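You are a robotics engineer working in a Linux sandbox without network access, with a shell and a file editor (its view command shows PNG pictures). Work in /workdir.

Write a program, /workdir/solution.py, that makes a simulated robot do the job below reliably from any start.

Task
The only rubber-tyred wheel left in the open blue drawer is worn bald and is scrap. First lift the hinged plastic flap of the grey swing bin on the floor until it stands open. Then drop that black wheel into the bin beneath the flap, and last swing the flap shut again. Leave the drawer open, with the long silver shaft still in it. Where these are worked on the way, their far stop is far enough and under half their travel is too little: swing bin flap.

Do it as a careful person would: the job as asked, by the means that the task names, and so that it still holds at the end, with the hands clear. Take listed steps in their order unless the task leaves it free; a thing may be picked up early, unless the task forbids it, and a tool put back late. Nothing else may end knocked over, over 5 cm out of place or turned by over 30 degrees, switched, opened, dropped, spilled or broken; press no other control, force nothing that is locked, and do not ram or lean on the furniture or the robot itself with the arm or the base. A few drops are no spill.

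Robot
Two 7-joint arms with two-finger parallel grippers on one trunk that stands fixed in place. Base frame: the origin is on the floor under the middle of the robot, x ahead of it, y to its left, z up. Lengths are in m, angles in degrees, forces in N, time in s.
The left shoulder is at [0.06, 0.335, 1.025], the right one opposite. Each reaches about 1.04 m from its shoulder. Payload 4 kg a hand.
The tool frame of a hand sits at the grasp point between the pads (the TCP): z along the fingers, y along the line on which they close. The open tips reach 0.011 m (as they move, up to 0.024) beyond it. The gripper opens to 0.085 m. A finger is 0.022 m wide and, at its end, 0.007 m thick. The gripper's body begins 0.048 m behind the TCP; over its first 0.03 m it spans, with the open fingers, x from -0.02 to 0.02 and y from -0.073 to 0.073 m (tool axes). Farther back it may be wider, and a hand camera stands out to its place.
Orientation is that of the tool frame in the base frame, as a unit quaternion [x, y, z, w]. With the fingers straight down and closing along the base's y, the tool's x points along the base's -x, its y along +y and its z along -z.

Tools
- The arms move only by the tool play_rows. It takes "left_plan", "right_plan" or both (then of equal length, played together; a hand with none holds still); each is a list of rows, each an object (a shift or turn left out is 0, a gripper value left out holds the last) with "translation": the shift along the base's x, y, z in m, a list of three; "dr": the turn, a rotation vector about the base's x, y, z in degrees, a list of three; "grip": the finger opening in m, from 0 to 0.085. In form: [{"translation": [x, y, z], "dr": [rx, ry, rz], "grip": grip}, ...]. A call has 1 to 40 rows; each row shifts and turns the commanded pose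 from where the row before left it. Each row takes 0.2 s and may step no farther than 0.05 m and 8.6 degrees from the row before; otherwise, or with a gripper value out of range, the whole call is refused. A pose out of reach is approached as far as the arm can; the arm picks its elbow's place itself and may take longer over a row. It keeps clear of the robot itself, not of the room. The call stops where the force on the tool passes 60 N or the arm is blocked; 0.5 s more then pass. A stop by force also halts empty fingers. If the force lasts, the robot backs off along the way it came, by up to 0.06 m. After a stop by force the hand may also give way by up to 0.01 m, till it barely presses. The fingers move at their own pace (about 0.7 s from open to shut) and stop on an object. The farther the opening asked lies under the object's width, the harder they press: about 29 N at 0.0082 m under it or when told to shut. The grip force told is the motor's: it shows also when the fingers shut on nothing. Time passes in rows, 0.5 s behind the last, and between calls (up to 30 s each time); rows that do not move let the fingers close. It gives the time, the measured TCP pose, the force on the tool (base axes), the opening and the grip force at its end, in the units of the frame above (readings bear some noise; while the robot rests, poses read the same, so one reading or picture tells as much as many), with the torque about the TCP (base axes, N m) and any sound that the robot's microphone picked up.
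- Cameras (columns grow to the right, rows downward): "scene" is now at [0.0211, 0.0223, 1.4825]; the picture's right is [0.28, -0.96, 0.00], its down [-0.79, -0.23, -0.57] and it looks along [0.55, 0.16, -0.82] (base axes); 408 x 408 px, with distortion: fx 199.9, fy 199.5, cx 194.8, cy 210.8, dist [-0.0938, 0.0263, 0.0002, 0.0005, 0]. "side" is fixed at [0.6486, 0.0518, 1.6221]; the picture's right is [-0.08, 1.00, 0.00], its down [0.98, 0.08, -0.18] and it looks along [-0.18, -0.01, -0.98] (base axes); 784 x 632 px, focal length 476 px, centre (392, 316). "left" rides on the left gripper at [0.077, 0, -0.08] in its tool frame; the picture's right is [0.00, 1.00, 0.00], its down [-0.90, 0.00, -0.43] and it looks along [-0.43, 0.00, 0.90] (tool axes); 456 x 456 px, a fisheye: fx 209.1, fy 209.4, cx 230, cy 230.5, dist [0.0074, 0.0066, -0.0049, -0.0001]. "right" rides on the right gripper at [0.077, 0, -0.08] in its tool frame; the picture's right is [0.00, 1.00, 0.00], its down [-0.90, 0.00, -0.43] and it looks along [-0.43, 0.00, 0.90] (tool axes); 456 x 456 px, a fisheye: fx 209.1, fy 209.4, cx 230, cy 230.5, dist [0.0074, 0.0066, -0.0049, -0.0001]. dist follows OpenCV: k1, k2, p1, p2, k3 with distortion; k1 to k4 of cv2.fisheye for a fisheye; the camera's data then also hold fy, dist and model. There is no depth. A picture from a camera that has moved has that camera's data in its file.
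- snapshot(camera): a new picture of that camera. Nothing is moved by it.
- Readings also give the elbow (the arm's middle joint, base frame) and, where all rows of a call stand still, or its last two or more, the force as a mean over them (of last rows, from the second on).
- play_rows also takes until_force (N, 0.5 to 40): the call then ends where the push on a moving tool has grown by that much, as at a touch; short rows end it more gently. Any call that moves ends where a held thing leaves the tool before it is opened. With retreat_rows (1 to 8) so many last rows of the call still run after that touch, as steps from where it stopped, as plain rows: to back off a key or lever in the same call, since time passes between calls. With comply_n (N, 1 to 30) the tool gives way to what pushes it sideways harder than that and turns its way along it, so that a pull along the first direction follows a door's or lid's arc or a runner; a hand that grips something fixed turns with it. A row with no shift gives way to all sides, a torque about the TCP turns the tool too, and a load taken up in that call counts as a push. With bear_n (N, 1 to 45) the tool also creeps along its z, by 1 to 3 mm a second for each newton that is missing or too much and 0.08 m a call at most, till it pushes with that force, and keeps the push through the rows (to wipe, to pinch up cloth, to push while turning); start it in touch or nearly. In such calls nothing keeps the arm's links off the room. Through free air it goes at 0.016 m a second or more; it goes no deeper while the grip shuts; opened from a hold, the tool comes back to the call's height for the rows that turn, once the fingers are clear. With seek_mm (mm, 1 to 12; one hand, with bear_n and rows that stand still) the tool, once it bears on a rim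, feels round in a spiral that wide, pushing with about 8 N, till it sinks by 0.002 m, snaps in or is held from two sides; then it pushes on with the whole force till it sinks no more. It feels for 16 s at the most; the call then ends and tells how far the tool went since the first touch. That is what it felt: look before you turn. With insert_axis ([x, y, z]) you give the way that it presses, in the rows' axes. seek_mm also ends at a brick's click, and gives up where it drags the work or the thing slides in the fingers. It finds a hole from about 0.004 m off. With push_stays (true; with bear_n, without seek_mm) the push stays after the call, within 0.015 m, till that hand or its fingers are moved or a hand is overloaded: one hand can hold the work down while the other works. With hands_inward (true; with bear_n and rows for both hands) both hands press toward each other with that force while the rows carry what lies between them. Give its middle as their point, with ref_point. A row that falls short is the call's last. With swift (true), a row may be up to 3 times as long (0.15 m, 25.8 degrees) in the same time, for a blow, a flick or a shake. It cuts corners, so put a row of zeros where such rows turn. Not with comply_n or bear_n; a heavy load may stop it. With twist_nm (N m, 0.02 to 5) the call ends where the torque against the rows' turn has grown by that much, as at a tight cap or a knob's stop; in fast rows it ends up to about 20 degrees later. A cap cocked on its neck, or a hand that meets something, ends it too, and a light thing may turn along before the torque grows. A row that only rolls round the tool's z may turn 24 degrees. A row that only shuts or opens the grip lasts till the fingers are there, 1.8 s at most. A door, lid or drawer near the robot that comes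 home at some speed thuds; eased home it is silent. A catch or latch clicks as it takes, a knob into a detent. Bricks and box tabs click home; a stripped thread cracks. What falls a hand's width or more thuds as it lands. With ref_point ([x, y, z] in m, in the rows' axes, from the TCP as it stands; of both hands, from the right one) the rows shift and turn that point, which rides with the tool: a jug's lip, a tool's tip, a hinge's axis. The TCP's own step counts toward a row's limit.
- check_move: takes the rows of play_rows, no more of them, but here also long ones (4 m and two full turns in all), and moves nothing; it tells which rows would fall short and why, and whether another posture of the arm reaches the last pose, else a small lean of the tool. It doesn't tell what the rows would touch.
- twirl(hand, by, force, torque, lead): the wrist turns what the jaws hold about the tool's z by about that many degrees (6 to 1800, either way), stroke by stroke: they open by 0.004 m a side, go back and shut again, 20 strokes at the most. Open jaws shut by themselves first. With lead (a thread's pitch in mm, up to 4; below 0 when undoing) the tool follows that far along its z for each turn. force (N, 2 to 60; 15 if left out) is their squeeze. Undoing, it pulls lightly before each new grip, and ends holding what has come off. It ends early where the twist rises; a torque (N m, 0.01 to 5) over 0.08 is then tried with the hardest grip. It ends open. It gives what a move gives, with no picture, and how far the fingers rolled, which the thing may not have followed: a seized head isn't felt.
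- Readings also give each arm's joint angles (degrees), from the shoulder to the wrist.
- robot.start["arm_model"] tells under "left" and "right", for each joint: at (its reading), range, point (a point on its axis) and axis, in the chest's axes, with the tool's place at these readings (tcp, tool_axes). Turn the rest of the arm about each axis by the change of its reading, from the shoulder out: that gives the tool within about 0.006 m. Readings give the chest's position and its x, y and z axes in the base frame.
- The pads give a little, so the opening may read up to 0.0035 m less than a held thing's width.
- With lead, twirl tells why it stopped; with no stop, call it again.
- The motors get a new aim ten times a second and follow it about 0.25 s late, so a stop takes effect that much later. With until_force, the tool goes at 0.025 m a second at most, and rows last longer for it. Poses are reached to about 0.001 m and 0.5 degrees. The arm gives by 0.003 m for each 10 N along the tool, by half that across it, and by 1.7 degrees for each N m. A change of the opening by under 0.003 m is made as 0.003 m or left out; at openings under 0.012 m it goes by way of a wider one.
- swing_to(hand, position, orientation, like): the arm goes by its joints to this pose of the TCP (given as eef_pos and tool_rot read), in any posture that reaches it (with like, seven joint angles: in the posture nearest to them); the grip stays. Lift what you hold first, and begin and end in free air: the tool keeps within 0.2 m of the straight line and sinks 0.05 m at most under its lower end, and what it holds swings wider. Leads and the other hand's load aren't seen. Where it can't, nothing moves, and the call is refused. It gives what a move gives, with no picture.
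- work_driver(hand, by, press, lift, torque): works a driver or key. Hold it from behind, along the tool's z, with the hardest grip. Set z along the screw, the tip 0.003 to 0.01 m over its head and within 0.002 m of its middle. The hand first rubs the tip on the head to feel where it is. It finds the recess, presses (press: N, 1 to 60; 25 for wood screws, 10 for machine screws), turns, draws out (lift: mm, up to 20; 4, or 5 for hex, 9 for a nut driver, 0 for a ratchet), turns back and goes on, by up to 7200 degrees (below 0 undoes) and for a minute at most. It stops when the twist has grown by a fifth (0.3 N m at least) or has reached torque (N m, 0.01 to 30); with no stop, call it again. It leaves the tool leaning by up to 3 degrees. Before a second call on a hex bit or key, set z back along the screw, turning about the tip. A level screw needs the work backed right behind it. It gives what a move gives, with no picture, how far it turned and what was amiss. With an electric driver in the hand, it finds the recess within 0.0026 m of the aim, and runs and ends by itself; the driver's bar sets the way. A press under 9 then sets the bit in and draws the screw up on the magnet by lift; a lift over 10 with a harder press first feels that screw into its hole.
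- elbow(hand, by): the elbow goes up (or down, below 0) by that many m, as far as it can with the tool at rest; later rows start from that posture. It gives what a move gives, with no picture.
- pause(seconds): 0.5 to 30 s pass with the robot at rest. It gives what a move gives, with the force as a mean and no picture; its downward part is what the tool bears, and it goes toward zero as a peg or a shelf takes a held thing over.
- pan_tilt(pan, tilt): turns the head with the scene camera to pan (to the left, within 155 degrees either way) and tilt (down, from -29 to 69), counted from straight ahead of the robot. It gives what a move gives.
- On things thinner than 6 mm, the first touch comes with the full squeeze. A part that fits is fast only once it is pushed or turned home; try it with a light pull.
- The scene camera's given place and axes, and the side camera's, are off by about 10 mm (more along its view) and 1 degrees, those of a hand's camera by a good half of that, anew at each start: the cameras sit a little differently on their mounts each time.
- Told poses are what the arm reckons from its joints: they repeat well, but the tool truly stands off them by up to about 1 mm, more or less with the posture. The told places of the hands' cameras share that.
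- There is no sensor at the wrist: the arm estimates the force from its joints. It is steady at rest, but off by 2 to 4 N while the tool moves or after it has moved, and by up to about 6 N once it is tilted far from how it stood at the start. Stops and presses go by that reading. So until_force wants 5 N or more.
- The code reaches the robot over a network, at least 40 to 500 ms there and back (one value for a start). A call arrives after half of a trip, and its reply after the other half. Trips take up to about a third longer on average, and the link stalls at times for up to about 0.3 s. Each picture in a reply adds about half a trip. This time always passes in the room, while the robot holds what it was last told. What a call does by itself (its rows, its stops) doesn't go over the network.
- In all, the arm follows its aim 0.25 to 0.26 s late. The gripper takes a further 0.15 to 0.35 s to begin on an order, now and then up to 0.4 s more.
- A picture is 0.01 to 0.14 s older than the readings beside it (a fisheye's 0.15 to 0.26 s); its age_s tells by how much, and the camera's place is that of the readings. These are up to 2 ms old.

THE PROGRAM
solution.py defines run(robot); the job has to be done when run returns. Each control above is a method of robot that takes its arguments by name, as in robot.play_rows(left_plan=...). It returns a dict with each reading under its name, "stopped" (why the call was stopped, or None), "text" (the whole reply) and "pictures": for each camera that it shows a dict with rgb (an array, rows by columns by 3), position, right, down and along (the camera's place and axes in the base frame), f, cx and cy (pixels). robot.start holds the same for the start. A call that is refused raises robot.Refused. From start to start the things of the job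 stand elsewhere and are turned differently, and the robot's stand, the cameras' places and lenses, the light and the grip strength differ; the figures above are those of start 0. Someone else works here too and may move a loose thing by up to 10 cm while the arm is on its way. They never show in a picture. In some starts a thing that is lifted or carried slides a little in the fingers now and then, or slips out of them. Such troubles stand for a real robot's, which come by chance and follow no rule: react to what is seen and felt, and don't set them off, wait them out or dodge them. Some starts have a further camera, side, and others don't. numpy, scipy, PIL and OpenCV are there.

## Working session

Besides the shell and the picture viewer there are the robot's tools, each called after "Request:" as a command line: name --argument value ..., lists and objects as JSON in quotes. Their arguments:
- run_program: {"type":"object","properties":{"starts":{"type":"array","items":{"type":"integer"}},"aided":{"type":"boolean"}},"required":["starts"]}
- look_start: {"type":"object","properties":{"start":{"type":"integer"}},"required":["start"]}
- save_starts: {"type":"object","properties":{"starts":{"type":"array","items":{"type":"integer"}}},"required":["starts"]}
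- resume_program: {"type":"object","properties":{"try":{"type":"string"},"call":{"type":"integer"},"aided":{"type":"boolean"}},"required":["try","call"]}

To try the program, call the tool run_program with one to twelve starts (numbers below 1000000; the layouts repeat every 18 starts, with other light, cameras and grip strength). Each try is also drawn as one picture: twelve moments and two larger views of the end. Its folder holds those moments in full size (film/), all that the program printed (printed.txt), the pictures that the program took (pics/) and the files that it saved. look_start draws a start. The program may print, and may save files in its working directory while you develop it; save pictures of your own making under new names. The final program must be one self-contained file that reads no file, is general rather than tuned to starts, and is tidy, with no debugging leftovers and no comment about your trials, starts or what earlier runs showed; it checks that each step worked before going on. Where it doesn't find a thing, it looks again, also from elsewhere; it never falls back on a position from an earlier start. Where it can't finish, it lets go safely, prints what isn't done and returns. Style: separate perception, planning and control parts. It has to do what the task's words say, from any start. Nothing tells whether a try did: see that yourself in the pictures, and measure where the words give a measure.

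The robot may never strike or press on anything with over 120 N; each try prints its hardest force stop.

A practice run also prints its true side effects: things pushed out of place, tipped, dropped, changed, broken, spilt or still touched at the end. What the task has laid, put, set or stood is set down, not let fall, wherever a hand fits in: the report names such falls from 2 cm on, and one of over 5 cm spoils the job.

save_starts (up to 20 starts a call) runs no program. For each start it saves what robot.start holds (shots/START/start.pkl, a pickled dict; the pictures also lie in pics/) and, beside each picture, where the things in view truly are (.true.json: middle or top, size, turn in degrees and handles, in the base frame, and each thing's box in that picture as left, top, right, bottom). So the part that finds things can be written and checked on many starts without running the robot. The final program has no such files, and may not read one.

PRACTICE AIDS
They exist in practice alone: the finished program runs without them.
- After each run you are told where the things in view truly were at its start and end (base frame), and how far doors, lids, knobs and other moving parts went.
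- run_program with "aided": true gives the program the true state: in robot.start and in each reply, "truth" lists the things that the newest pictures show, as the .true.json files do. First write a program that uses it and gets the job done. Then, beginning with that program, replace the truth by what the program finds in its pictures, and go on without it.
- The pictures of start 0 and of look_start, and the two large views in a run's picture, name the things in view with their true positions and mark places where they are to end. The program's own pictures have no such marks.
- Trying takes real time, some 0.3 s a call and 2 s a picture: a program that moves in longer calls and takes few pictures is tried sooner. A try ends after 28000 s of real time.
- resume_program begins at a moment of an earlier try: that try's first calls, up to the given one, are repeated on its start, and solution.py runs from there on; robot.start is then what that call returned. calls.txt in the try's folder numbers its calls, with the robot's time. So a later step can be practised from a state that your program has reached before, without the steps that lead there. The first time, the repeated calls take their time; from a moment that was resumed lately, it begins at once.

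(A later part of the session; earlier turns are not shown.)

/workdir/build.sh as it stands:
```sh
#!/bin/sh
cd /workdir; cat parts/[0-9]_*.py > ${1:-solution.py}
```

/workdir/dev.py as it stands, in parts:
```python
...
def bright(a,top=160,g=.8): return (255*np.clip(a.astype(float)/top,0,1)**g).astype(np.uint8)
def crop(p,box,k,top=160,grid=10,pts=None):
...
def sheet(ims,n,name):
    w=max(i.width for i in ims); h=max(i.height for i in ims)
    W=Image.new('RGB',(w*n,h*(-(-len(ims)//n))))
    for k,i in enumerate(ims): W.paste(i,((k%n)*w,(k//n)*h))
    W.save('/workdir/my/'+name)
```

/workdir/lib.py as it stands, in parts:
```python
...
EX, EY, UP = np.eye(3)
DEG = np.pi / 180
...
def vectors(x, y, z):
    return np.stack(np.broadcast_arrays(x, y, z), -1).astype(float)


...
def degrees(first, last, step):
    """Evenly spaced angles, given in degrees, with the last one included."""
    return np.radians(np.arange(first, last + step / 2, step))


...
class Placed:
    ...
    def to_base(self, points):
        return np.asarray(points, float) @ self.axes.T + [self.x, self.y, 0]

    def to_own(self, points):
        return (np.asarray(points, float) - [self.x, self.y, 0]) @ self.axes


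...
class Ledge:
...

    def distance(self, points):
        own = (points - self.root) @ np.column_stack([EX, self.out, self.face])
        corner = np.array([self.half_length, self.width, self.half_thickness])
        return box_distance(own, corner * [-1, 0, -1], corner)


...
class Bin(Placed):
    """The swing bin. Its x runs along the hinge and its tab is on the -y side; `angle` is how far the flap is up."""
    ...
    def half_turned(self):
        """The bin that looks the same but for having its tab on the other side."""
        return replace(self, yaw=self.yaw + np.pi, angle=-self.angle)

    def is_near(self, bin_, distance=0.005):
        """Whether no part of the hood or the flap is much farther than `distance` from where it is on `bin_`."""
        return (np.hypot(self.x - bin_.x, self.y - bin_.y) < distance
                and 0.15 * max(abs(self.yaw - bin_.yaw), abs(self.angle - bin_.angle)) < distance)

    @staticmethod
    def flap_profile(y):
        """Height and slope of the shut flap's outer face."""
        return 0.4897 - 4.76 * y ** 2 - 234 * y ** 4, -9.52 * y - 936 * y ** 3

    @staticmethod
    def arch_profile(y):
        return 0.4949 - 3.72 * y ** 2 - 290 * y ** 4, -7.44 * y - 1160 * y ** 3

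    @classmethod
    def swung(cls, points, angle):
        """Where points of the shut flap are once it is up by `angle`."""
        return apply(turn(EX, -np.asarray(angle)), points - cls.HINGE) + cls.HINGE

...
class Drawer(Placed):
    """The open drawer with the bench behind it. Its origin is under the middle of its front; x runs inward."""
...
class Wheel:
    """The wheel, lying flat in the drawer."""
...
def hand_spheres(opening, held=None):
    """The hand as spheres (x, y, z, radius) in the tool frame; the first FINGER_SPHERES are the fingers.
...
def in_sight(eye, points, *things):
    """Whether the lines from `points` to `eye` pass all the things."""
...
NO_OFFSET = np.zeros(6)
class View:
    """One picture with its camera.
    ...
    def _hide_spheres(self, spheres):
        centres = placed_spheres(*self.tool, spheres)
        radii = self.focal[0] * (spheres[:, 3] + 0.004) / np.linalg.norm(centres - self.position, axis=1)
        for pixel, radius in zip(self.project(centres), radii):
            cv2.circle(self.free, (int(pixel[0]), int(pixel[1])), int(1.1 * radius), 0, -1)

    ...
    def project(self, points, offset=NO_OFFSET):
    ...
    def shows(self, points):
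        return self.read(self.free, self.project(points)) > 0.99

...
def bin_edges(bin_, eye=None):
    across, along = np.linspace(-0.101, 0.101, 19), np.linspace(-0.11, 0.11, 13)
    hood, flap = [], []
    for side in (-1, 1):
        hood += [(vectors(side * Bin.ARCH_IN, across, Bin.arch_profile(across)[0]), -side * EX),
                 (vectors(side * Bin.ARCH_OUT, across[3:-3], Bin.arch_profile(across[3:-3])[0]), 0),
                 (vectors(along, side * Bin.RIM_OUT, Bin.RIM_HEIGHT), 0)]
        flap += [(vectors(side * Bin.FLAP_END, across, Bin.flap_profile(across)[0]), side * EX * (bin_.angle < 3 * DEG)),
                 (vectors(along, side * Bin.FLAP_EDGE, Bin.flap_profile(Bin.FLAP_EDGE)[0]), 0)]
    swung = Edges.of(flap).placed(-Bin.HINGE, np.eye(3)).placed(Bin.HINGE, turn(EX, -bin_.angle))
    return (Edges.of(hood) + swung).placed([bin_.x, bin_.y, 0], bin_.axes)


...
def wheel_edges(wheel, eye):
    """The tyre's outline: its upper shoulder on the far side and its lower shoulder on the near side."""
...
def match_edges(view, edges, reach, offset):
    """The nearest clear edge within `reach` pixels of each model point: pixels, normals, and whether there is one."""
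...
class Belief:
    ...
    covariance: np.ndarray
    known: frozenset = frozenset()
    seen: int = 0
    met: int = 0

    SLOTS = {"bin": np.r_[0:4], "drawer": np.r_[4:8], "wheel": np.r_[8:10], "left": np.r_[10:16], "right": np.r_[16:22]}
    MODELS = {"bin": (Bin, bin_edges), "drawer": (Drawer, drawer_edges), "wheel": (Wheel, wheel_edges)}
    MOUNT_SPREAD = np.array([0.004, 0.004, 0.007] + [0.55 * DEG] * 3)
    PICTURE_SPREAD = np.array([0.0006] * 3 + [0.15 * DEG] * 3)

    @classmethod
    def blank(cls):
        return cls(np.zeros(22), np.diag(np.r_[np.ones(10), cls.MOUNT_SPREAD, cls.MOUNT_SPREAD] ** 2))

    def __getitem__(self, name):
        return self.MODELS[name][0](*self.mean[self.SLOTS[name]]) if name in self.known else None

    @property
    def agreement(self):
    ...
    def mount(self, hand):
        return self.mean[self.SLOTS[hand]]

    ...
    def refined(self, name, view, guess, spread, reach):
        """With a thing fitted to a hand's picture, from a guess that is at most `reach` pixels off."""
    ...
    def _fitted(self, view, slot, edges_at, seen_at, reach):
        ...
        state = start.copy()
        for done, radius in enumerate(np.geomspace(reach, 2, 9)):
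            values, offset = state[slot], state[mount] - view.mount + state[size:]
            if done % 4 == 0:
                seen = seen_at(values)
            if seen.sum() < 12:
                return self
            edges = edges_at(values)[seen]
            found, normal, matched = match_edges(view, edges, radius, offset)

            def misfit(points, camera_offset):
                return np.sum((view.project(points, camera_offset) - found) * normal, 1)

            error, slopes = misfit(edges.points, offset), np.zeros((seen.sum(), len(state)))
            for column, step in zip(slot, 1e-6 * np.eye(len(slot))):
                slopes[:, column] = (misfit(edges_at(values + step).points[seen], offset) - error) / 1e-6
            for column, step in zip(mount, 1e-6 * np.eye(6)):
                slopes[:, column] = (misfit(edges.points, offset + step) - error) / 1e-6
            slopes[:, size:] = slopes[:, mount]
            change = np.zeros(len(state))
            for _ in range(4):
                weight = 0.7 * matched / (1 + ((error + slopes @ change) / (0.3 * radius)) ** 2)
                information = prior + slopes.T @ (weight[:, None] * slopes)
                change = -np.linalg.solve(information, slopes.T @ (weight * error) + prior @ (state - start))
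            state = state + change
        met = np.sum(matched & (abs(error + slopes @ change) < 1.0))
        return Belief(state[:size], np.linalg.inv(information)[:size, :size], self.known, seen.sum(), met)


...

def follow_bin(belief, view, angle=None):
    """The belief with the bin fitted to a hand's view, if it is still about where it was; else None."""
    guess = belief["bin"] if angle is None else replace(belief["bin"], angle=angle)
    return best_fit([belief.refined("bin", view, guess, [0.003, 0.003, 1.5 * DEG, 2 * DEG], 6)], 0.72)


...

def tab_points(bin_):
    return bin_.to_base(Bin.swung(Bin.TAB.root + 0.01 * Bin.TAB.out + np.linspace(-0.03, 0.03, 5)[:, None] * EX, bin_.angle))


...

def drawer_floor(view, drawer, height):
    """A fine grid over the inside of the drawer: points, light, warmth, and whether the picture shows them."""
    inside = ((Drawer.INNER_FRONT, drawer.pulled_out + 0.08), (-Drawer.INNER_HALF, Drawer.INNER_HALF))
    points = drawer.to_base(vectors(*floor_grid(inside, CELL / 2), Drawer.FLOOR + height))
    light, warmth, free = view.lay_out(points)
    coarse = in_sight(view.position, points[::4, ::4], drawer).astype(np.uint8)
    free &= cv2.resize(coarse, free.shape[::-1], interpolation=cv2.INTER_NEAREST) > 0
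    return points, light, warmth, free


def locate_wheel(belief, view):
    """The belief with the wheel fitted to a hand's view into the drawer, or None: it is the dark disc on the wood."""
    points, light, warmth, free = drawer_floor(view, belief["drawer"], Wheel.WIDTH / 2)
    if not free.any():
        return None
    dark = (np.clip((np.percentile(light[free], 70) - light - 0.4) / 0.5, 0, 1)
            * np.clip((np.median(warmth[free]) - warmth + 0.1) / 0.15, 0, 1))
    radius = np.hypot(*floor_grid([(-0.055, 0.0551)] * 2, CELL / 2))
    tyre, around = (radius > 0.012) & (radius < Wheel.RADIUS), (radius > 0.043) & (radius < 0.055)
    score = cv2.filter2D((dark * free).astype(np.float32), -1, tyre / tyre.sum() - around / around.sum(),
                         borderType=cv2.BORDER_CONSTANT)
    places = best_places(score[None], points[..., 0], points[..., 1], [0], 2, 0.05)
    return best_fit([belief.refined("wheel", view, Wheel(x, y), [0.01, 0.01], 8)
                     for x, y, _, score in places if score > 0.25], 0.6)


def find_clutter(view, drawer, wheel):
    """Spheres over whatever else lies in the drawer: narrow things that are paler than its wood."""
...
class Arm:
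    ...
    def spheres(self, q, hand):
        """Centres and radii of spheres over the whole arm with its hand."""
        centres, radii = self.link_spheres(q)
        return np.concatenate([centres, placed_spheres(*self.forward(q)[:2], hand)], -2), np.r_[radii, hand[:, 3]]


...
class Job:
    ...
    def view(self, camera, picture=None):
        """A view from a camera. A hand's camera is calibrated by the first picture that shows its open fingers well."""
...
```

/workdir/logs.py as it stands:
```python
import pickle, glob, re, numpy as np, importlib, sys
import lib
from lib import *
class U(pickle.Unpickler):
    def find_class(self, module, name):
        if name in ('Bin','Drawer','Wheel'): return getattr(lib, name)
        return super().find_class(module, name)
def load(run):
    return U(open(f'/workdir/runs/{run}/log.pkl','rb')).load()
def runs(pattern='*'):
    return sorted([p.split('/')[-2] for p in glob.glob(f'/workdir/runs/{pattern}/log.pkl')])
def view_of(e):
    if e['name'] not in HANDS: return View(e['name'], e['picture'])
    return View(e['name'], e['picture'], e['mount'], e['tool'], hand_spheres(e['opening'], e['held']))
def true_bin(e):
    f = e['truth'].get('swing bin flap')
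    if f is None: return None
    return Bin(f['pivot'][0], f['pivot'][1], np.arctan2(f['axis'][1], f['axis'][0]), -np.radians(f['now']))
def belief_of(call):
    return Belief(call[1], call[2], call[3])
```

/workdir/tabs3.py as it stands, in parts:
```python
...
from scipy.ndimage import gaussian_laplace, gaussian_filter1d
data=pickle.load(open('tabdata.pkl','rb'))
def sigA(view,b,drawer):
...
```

View /workdir/my/fol.png

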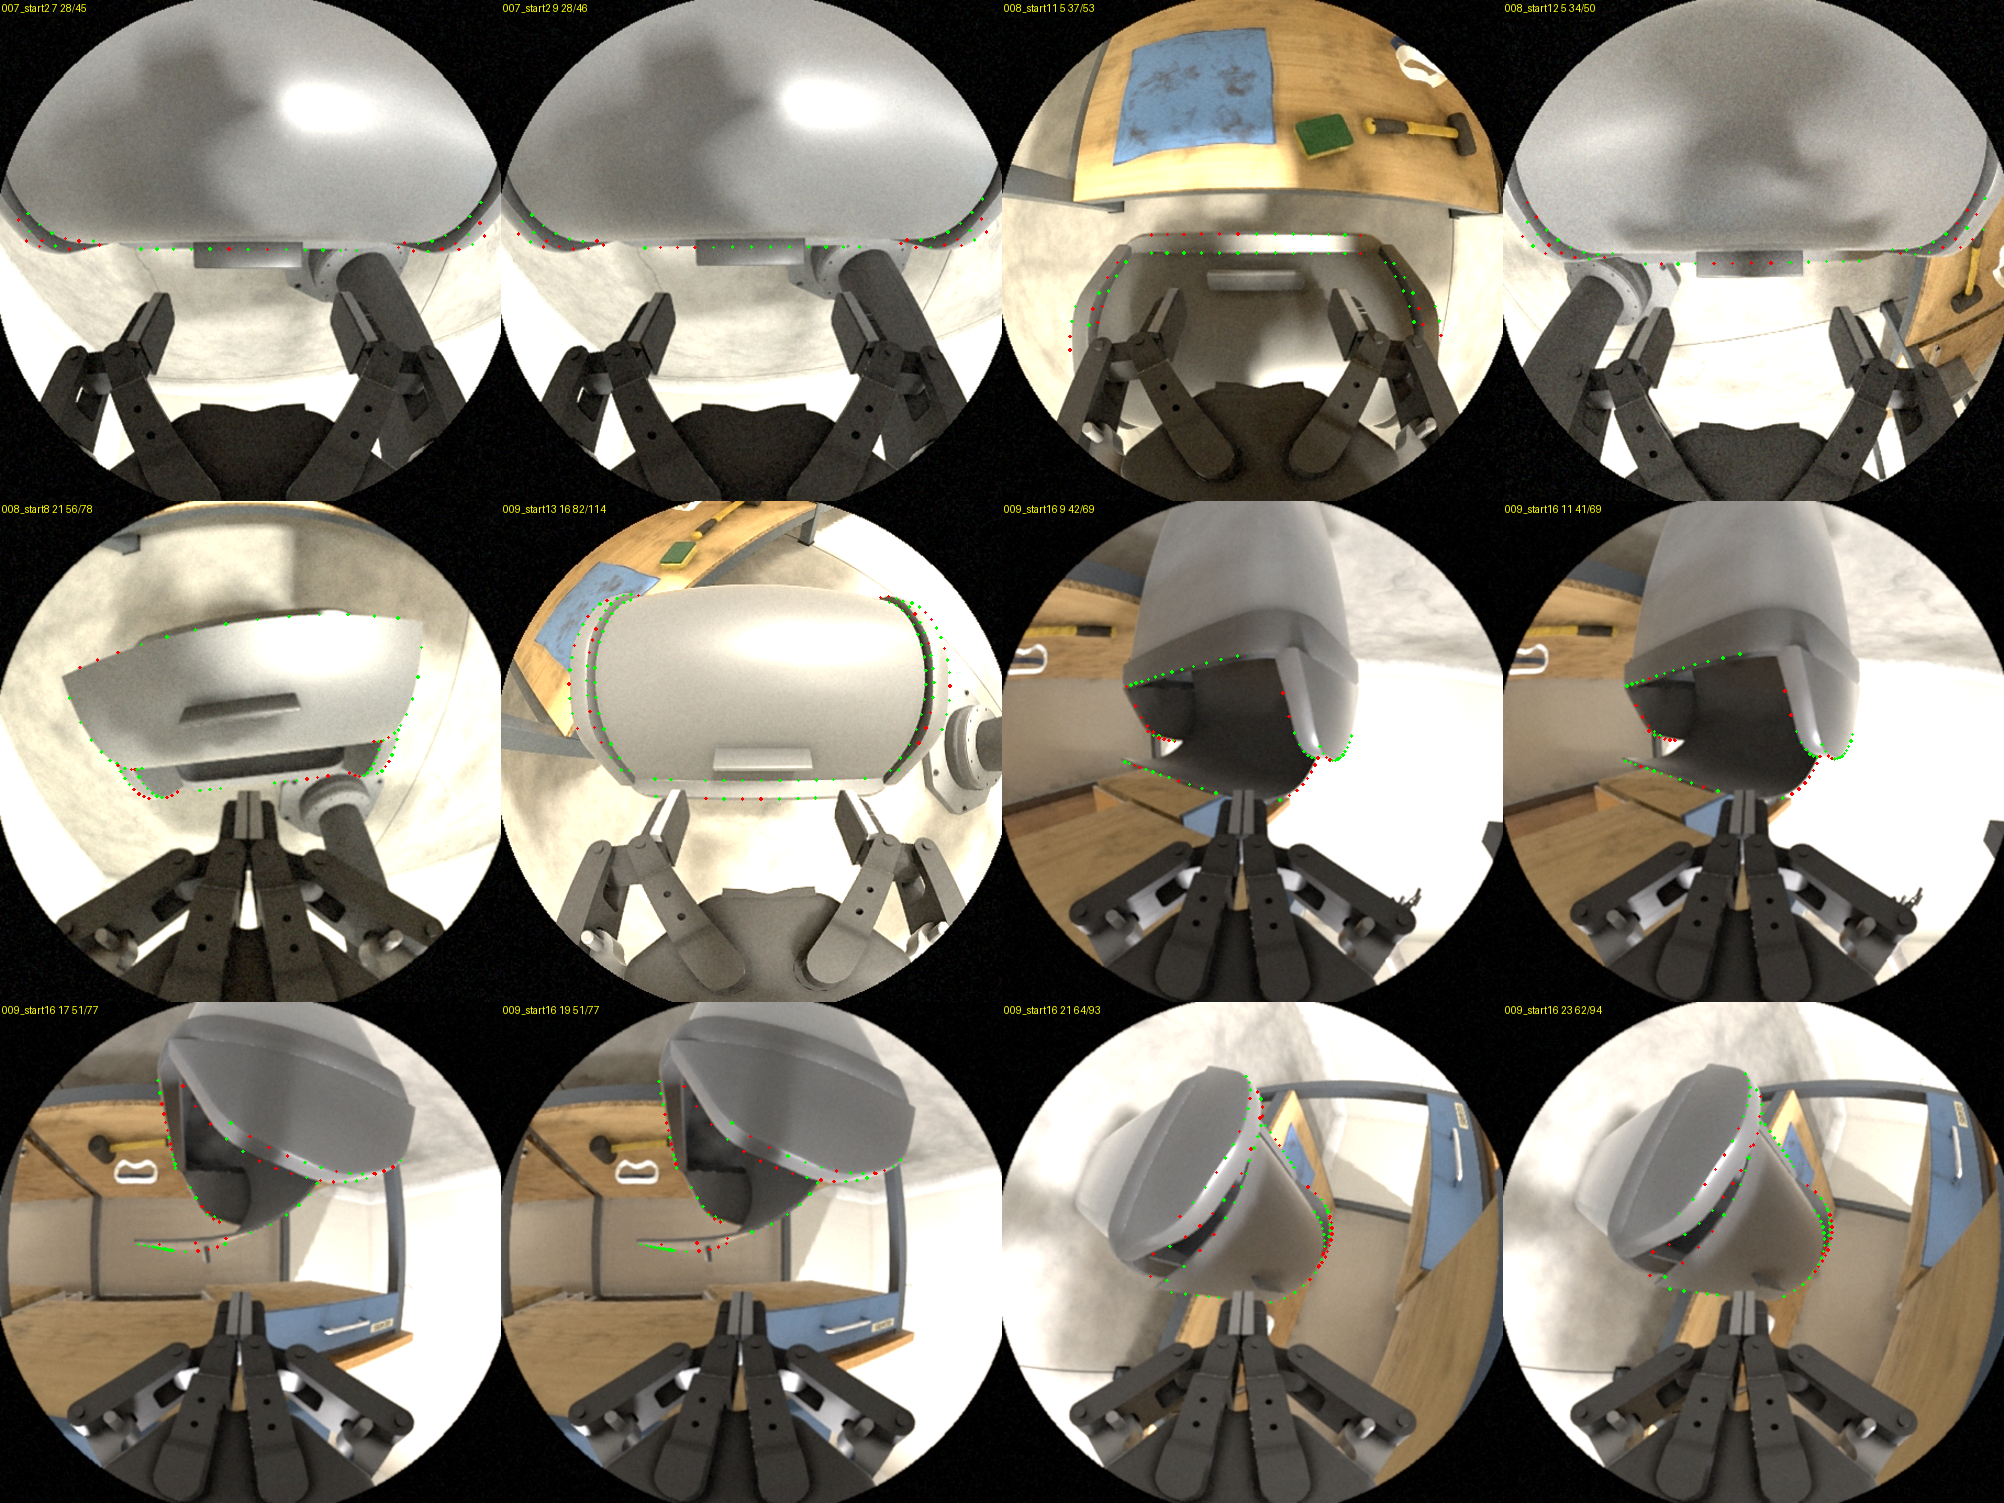

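```bash
cd /workdir; python - <<'EOF'
import re
p='parts/2_perception.py'; s=open(p).read()
s=s.replace('''        flap += [(vectors(side * Bin.FLAP_END, across, Bin.flap_profile(across)[0]), side * EX * (bin_.angle < 3 * DEG)),
                 (vectors(along, side * Bin.FLAP_EDGE, Bin.flap_profile(Bin.FLAP_EDGE)[0]), 0)]
''','''        flap += [(vectors(side * Bin.FLAP_END, across, Bin.flap_profile(across)[0]), side * EX * has_seam),
                 (vectors(along, side * Bin.FLAP_EDGE, Bin.flap_profile(Bin.FLAP_EDGE)[0]), 0),
                 (Bin.TAB.at(side * Bin.TAB.half_length, np.linspace(0.006, 0.015, 4)), 0)]
''')
s=s.replace('''    hood, flap = [], []
''','''    hood, flap, has_seam = [], [], bin_.angle < 3 * DEG
''')
s=s.replace('''        met = np.sum(matched & (abs(error + slopes @ change) < 1.0))
''','''        met = np.sum(matched & (abs(error + slopes @ change) < tolerance))
''')
s=s.replace('''            found, normal, matched = match_edges(view, edges, radius, offset)
''','''            found, normal, matched = match_edges(view, edges, radius, offset)
            tolerance = np.hypot(0.8, self.MODEL_ERROR * view.scale(edges.points))
''')
s=s.replace('''                weight = 0.7 * matched / (1 + ((error + slopes @ change) / (0.3 * radius)) ** 2)
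''','''                weight = 0.7 * matched / (tolerance ** 2 + ((error + slopes @ change) / (0.3 * radius)) ** 2)
''')
s=s.replace('''    PICTURE_SPREAD = np.array([0.0006] * 3 + [0.15 * DEG] * 3)
''','''    PICTURE_SPREAD = np.array([0.0006] * 3 + [0.15 * DEG] * 3)
    MODEL_ERROR = 0.0009
''')
s=s.replace('''        radii = self.focal[0] * (spheres[:, 3] + 0.004) / np.linalg.norm(centres - self.position, axis=1)
        for pixel, radius in zip(self.project(centres), radii):
''','''        for pixel, radius in zip(self.project(centres), self.scale(centres) * (spheres[:, 3] + 0.004)):
''')
s=s.replace('''    @staticmethod
    def read(image, pixels):''','''    def scale(self, points):
        """Pixels to the metre at the points."""
        return self.focal[0] / np.linalg.norm(points - self.position, axis=-1)

    @staticmethod
    def read(image, pixels):''')
a=s.index('def tab_points(bin_):'); b=s.index('def drawer_floor(')
s=s[:a]+'''def tab_points(bin_, along, out):
    return bin_.to_base(Bin.swung(Bin.TAB.at(along, out), bin_.angle))


def tab_evidence(view, bin_, drawer):
    """Above 0 where the picture shows the sharp ends of a tab on the bin's -y side, below 0 where it shows none."""
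    along = np.arange(-0.09, 0.0901, 0.001)
    strip = tab_points(bin_, along[:, None], np.arange(0.002, 0.0181, 0.001))
    shown = view.shows(strip[:, 8]) & in_sight(view.position, strip[:, 8], bin_, drawer)
    ends = [abs(along - side * Bin.TAB.half_length) < 0.006 for side in (-1, 1)]
    rest = shown & (abs(abs(along) - Bin.TAB.half_length) > 0.012)
    if not shown[ends[0] | ends[1]].all() or rest.sum() < 60:
        return 0.0
    light = view.read(view.light, view.project(strip))
    steps = gaussian_filter(light, (1, 2.5), (1, 0)) - gaussian_filter(light, (5, 2.5), (1, 0))
    power = np.mean(steps ** 2, 1)
    return np.log(np.sqrt(power[ends[0]].max() * power[ends[1]].max()) / (8 * power[rest].mean()))


'''+s[b:]
open(p,'w').write(s)
p='parts/1_shapes.py'; s=open(p).read()
s=s.replace('''    def distance(self, points):
        own = (points - self.root)''','''    def at(self, along, out):
        """Points of the strip, by their distances along the hinge and out from the root."""
        return self.root + np.asarray(along)[..., None] * EX + np.asarray(out)[..., None] * self.out

    def distance(self, points):
        own = (points - self.root)''')
open(p,'w').write(s)
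EOF
./build.sh lib.py; cat > fol2.py <<'EOF'
from logs import *
rng=np.random.default_rng(0)
good=[];bad=[];errs=[]
def err(x,tb):
    d=tb.to_own([x.x,x.y,0]); return [d[0]*1e3,d[1]*1e3,(np.degrees(x.yaw-tb.yaw)+90)%180-90,np.degrees(x.angle-tb.angle)]
for r in runs():
    for k,e in enumerate(load(r)):
        for c in e.get('calls',[]):
            if c[0]=='follow_bin':
                b=belief_of(c); v=view_of(e); tb=true_bin(e)
                f=b.refined("bin", v, b['bin'], [0.003, 0.003, 1.5 * DEG, 2 * DEG], 6)
                good.append(f.agreement); errs.append(err(f['bin'],tb))
                if f.agreement<.72 or max(map(abs,errs[-1][:2]))>2.7: print(r,k,f.met,f.seen,np.round(errs[-1],1),np.round(np.degrees(tb.angle)))
                for _ in range(4):
                    d=rng.uniform(.012,.1)**1; a=rng.uniform(0,7); g=replace(b['bin'],x=tb.x+d*np.cos(a),y=tb.y+d*np.sin(a))
                    f=b.refined("bin", v, g, [0.003, 0.003, 1.5 * DEG, 2 * DEG], 6)
                    if f is not b and np.hypot(*err(f['bin'],tb)[:2])>6: bad.append(f.agreement)
print(len(good),np.round(np.percentile(good,[0,5,10,25,50]),2)); print(len(bad),np.round(np.percentile(bad,[50,90,95,99,100]),2))
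print('mean',np.round(np.mean(errs,0),2),'sd',np.round(np.std(errs,0),2),'max',np.round(np.abs(errs).max(0),1))
data=pickle.load(open('tabdata.pkl','rb')); ev=[]
for r,k,e,fit in data:
    v=View(e['name'],e['picture'],fit.mount(e['name']),e['tool'],hand_spheres(e['opening'],e['held'])); b=fit['bin']
    ev.append([tab_evidence(v,x,fit['drawer']) for x in (b,b.half_turned())])
ev=np.array(ev); print(np.sort(ev[:,0])[:8].round(2),np.sort(ev[:,1])[-8:].round(2),np.sort(ev[:,0]-ev[:,1])[:12].round(2))
EOF
python fol2.py
```

```text
006_start0 9 65 69 [ 2.7 -0.6  0.  -0.2] 62.0
007_start2 7 38 53 [ 1.7 -0.3 -0.4 -0.5] -0.0
007_start3 11 61 86 [-1.3 -2.1 -0.7 -1. ] 61.0
008_start11 11 62 68 [ 1.7 -3.6  0.3  0.1] 61.0
008_start11 13 73 79 [ 1.1 -3.   0.2 -1.8] 61.0
009_start13 22 58 65 [-0.5 -2.8  0.  -2. ] 62.0
009_start16 9 43 69 [3.6 2.8 0.3 0.5] 48.0
009_start16 11 49 74 [ 3.5 -0.1 -0.6 -2.2] 48.0
009_start16 17 60 85 [ 1.2 -0.1  0.2 -0. ] 62.0
009_start16 19 60 85 [ 0.9 -0.1  0.3  0.1] 62.0
009_start16 21 67 101 [-0.1  2.3  0.2 -0.3] 18.0
009_start17 5 77 112 [-0.2  2.3 -0.7  0.3] -0.0
009_start17 7 78 112 [-0.2  1.9 -0.4  0.2] -0.0
65 [0.62 0.69 0.71 0.78 0.87]
258 [0.25 0.44 0.5  0.62 0.83]
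mean [ 0.23 -0.39  0.01 -0.31] sd [1.18 1.41 0.35 0.76] max [3.6 3.6 1.9 2.8]
[0.39 0.42 0.43 0.45 0.54 0.61 0.62 0.69] [-0.77 -0.72 -0.7  -0.54 -0.49 -0.47 -0.31 -0.2 ] [1.25 1.35 1.86 1.93 1.96 1.96 2.08 2.1  2.15 2.33 2.41 2.44]
```

```bash
cd /workdir; cat > clut.py <<'EOF'
from logs import *
from dev import *
ims=[]
for r in ['009_start17','009_start13','007_start5','008_start10','008_start12','008_start7']:
    n=0
    for k,e in enumerate(load(r)):
        for c in e.get('calls',[]):
            if c[0]=='locate_wheel' and n<2:
                n+=1; b=belief_of(c); v=view_of(e); f=locate_wheel(b,v)
                if f is None: continue
                P,l,w,fr=drawer_floor(v,f['drawer'],0.0065)
                px=v.project(P).astype(np.float32); rgb=cv2.remap(e['picture']['rgb'],px[...,0],px[...,1],cv2.INTER_LINEAR)*fr[...,None]
                wi=(np.clip((w-np.median(w[fr]))/0.8+.7,0,1)*255*fr).astype(np.uint8)[...,None].repeat(3,2)
                cl=find_clutter(v,f['drawer'],f['wheel']); o=f['drawer'].to_own(cl[:,:3])
                w2=wi.copy()
                for q in o: w2[int(round((q[0]-Drawer.INNER_FRONT)/.0025)),int(round((q[1]+Drawer.INNER_HALF)/.0025))]=(255,0,0)
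                im=Image.fromarray(np.vstack([bright(rgb.astype(np.uint8),200),w2])); im=im.resize((im.width*2,im.height*2),Image.NEAREST); ImageDraw.Draw(im).text((2,2),f'{r} {k}',fill=(255,255,0)); ims.append(im)
sheet(ims,4,'clut.png')
EOF
python clut.py
```

```text
(no output)
```

View /workdir/my/clut.png

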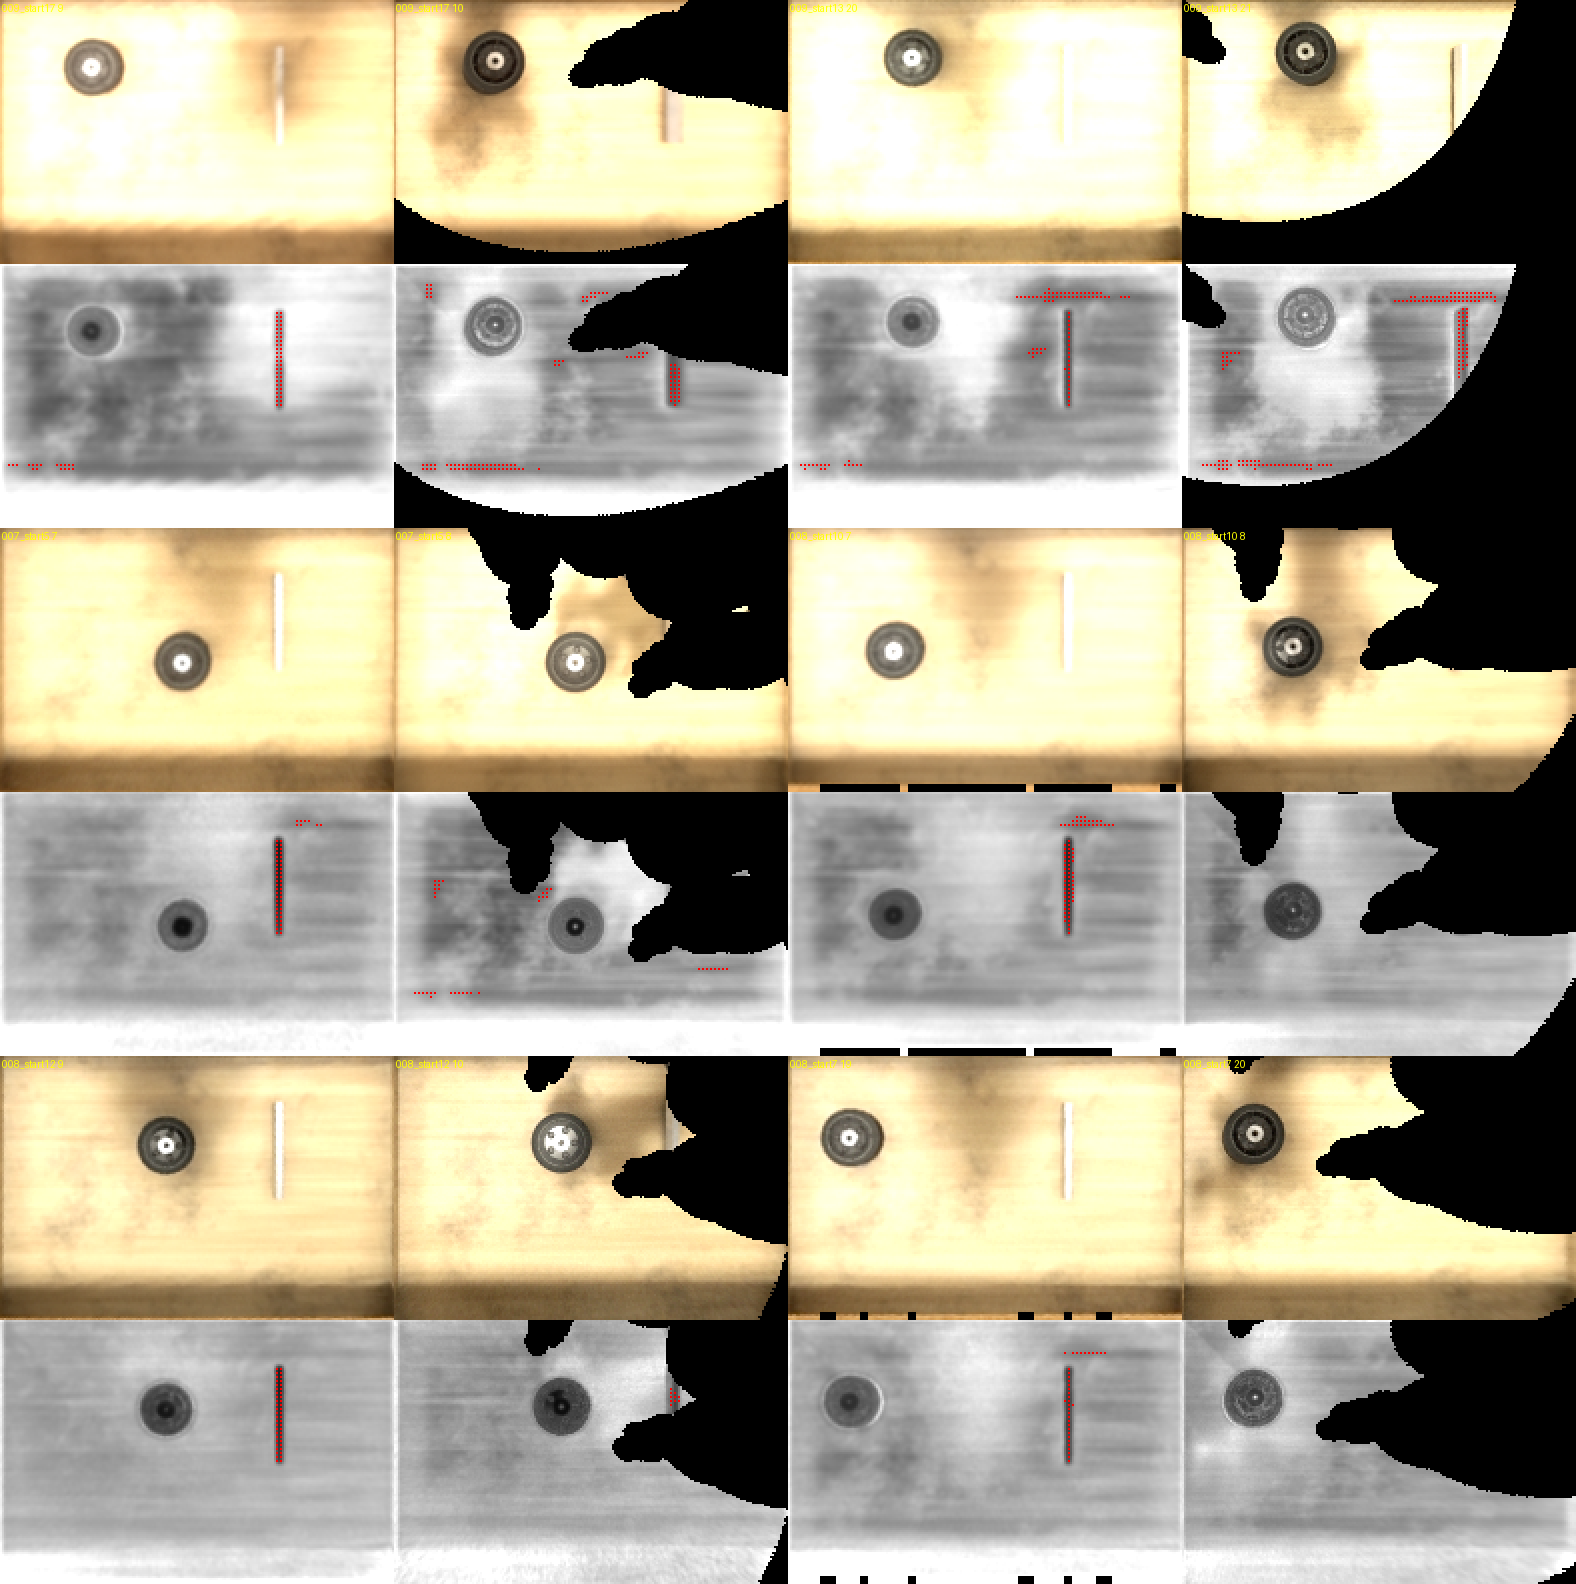

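```bash
cd /workdir; cat > inb.py <<'EOF'
from logs import *
from dev import *
import re
ims=[]
for r in runs()[:14]:
    t=open(f'runs/{r}/printed.txt').read()
    m=re.search(r'locate_bin\[(\d+)\][^\n]*\nDone: drop',t)
    if not m: continue
    e=load(r)[int(m.group(1))]; tb=true_bin(e); v=view_of(e)
    c=v.project(tb.to_base([0,0.04,0.4])).astype(int)
    im=crop(e['picture'],(c[0]-110,c[1]-110,c[0]+110,c[1]+110),2,top=70,grid=0); ImageDraw.Draw(im).text((2,2),r+str(e['truth']['bald wheel']['centre']),fill=(255,0,0)); ims.append(im)
sheet(ims[:12],4,'inb.png')
EOF
python inb.py; cat > whl.py <<'EOF'
from logs import *
for r in runs():
    for k,e in enumerate(load(r)):
        for c in e.get('calls',[]):
            if c[0]=='locate_wheel':
                f=locate_wheel(belief_of(c),view_of(e))
                print(r[4:],k,'None' if f is None else (int(f.met),np.round((f['wheel'].centre-e['truth']['bald wheel']['centre'])[:2]*1e3,1).tolist()),end='; ')
EOF
python whl.py
```

```text
start0 7 (40, [-1.0, 0.6]); start0 8 (51, [0.6, -2.1]); start1 7 (56, [-1.3, 1.0]); start1 8 (48, [-1.3, 0.3]); start2 13 (60, [2.5, -3.0]); start2 14 (52, [0.5, -2.1]); start3 7 (60, [1.8, 0.4]); start3 8 (49, [1.5, 0.4]); start4 9 (37, [1.2, 0.8]); start4 10 (55, [-1.2, 0.9]); start5 7 (42, [0.4, 0.9]); start5 8 (53, [0.0, 0.4]); start6 7 (60, [-0.0, -0.3]); start6 8 (59, [-0.6, 1.2]); start10 7 (43, [0.4, 0.1]); start10 8 (47, [0.5, -0.1]); start11 9 (59, [1.9, 1.1]); start11 10 (54, [1.1, -0.1]); start12 9 (60, [1.3, 0.7]); start12 10 (42, [0.3, -1.2]); start12 11 (60, [1.5, 0.8]); start12 12 (36, [0.7, -1.2]); start12 13 (60, [1.2, 0.8]); start12 14 (40, [0.5, -1.1]); start12 15 (60, [1.2, 1.1]); start12 16 (43, [0.7, -1.0]); start12 17 (58, [1.4, 0.8]); start12 18 (41, [0.6, -1.1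]); start7 19 (60, [1.4, -2.6]); start7 20 (57, [0.5, -0.8]); start8 17 (60, [1.3, -0.4]); start8 18 (55, [-0.5, -0.3]); start9 7 (53, [-0.5, 2.3]); start9 8 (56, [-0.2, -0.6]); start9 9 (46, [-0.5, 1.0]); start9 10 (52, [-0.0, -1.4]); start13 20 (58, [1.9, -0.0]); start13 21 (58, [0.1, -0.3]); start14 9 (51, [0.2, 2.5]); start14 10 (45, [-0.6, 1.2]); start16 13 None; start16 14 (55, [-1.1, 0.3]); start17 9 (50, [2.2, -0.8]); start17 10 (57, [1.2, 0.0]); start17 11 (48, [2.3, -0.9]); start17 12 (44, [-0.3, -0.2]); 
```

View /workdir/my/inb.png

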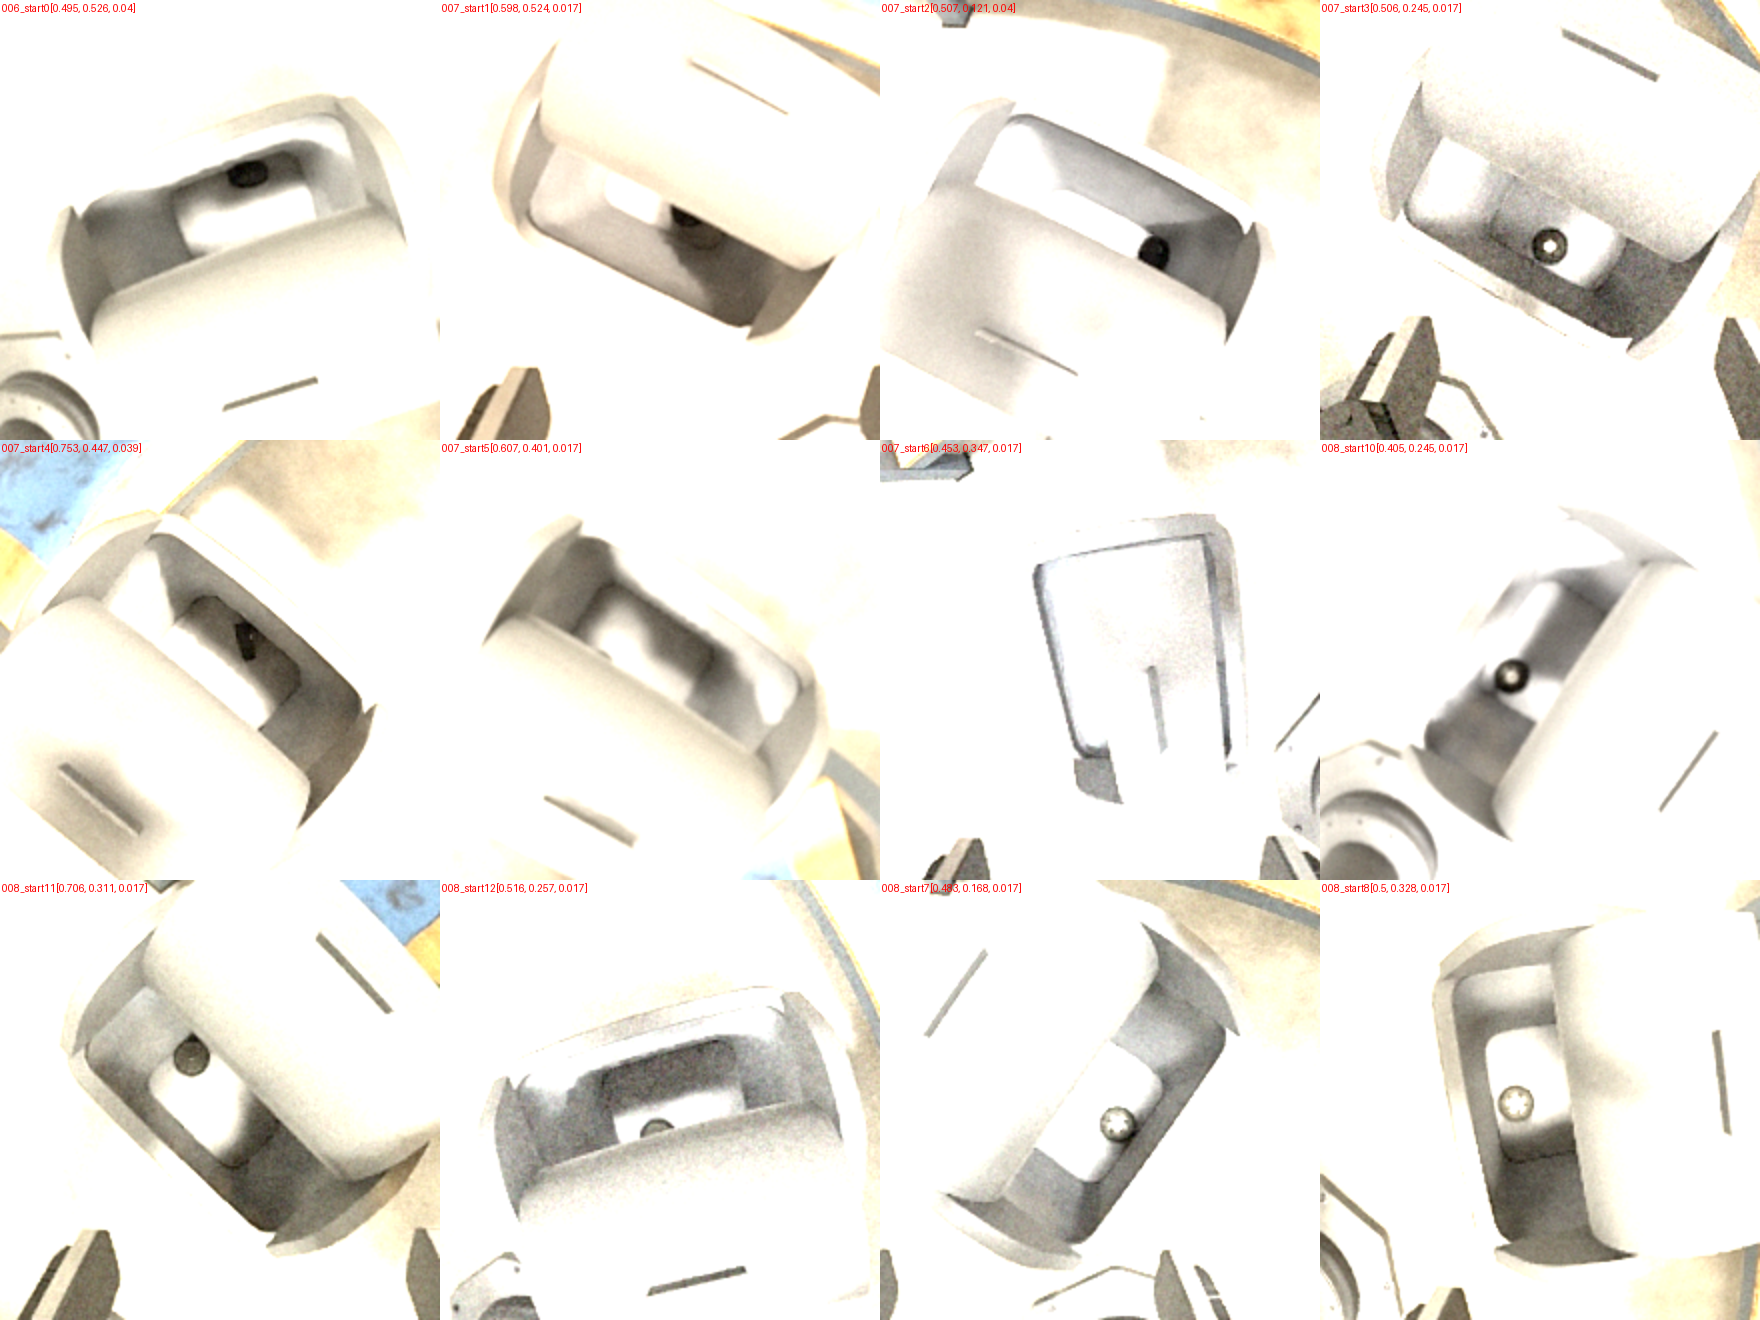

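```bash
cd /workdir; cat > whl2.py <<'EOF'
from logs import *
from dev import *
ims=[]
for r,k in [('006_start0',7),('007_start4',9),('007_start5',7),('009_start16',13),('008_start12',10),('008_start12',12),('009_start14',10),('009_start17',12),('007_start1',8),('008_start10',8),('007_start6',8),('007_start2',13)]:
    e=load(r)[k]; c=[c for c in e['calls'] if c[0]=='locate_wheel'][0]; b=belief_of(c); v=view_of(e); t=e['truth']['bald wheel']['centre']
    f=b.refined('wheel',v,Wheel(*t[:2]),[.01,.01],8); v=View(e['name'],e['picture'],f.mount(e['name']),e['tool'],hand_spheres(e['opening'],e['held']))
    w=f['wheel']; c=v.project(w.centre).astype(int); R=int(v.scale(w.centre)*.05); K=int(220/R)
    box=(c[0]-R,c[1]-R,c[0]+R,c[1]+R); im=crop(e['picture'],box,K,top=220,grid=0); d=ImageDraw.Draw(im)
    ed=wheel_edges(w,v.position); found,n,m=match_edges(v,ed,2,NO_OFFSET); px=v.project(ed.points); g=m&(abs(np.sum((px-found)*n,1))<1)
    for (u,q),gg in zip((px-box[:2]+.5)*K,g): d.ellipse([u-1.5,q-1.5,u+1.5,q+1.5],fill=(0,255,0) if gg else (255,0,0))
    d.text((2,2),f'{r} {k} {f.met}',fill=(255,0,0)); ims.append(im)
    f2,n2,m2=match_edges(v,ed,4,NO_OFFSET); o=np.sign(np.sum((px-v.project(w.centre))*n2,1)); print(r,k,np.round(np.median((np.sum((f2-px)*n2,1)*o/v.scale(ed.points))[m2])*1e3,2),'mm')
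sheet(ims,4,'whl.png'); print(e['truth']['bald wheel'])
EOF
python whl2.py
```

```text
006_start0 7 -1.41 mm
007_start4 9 -1.36 mm
007_start5 7 -1.82 mm
009_start16 13 -1.89 mm
008_start12 10 0.86 mm
008_start12 12 0.95 mm
009_start14 10 0.7 mm
009_start17 12 -0.44 mm
007_start1 8 0.67 mm
008_start10 8 -0.5 mm
007_start6 8 -0.47 mm
007_start2 13 -1.26 mm
{'name': 'bald wheel', 'centre': [0.766, -0.363, 0.702], 'size': [0.07, 0.07, 0.027], 'yaw': -32.0, 'tilt': 0, 'foot_top_z': [0.689, 0.715]}
```

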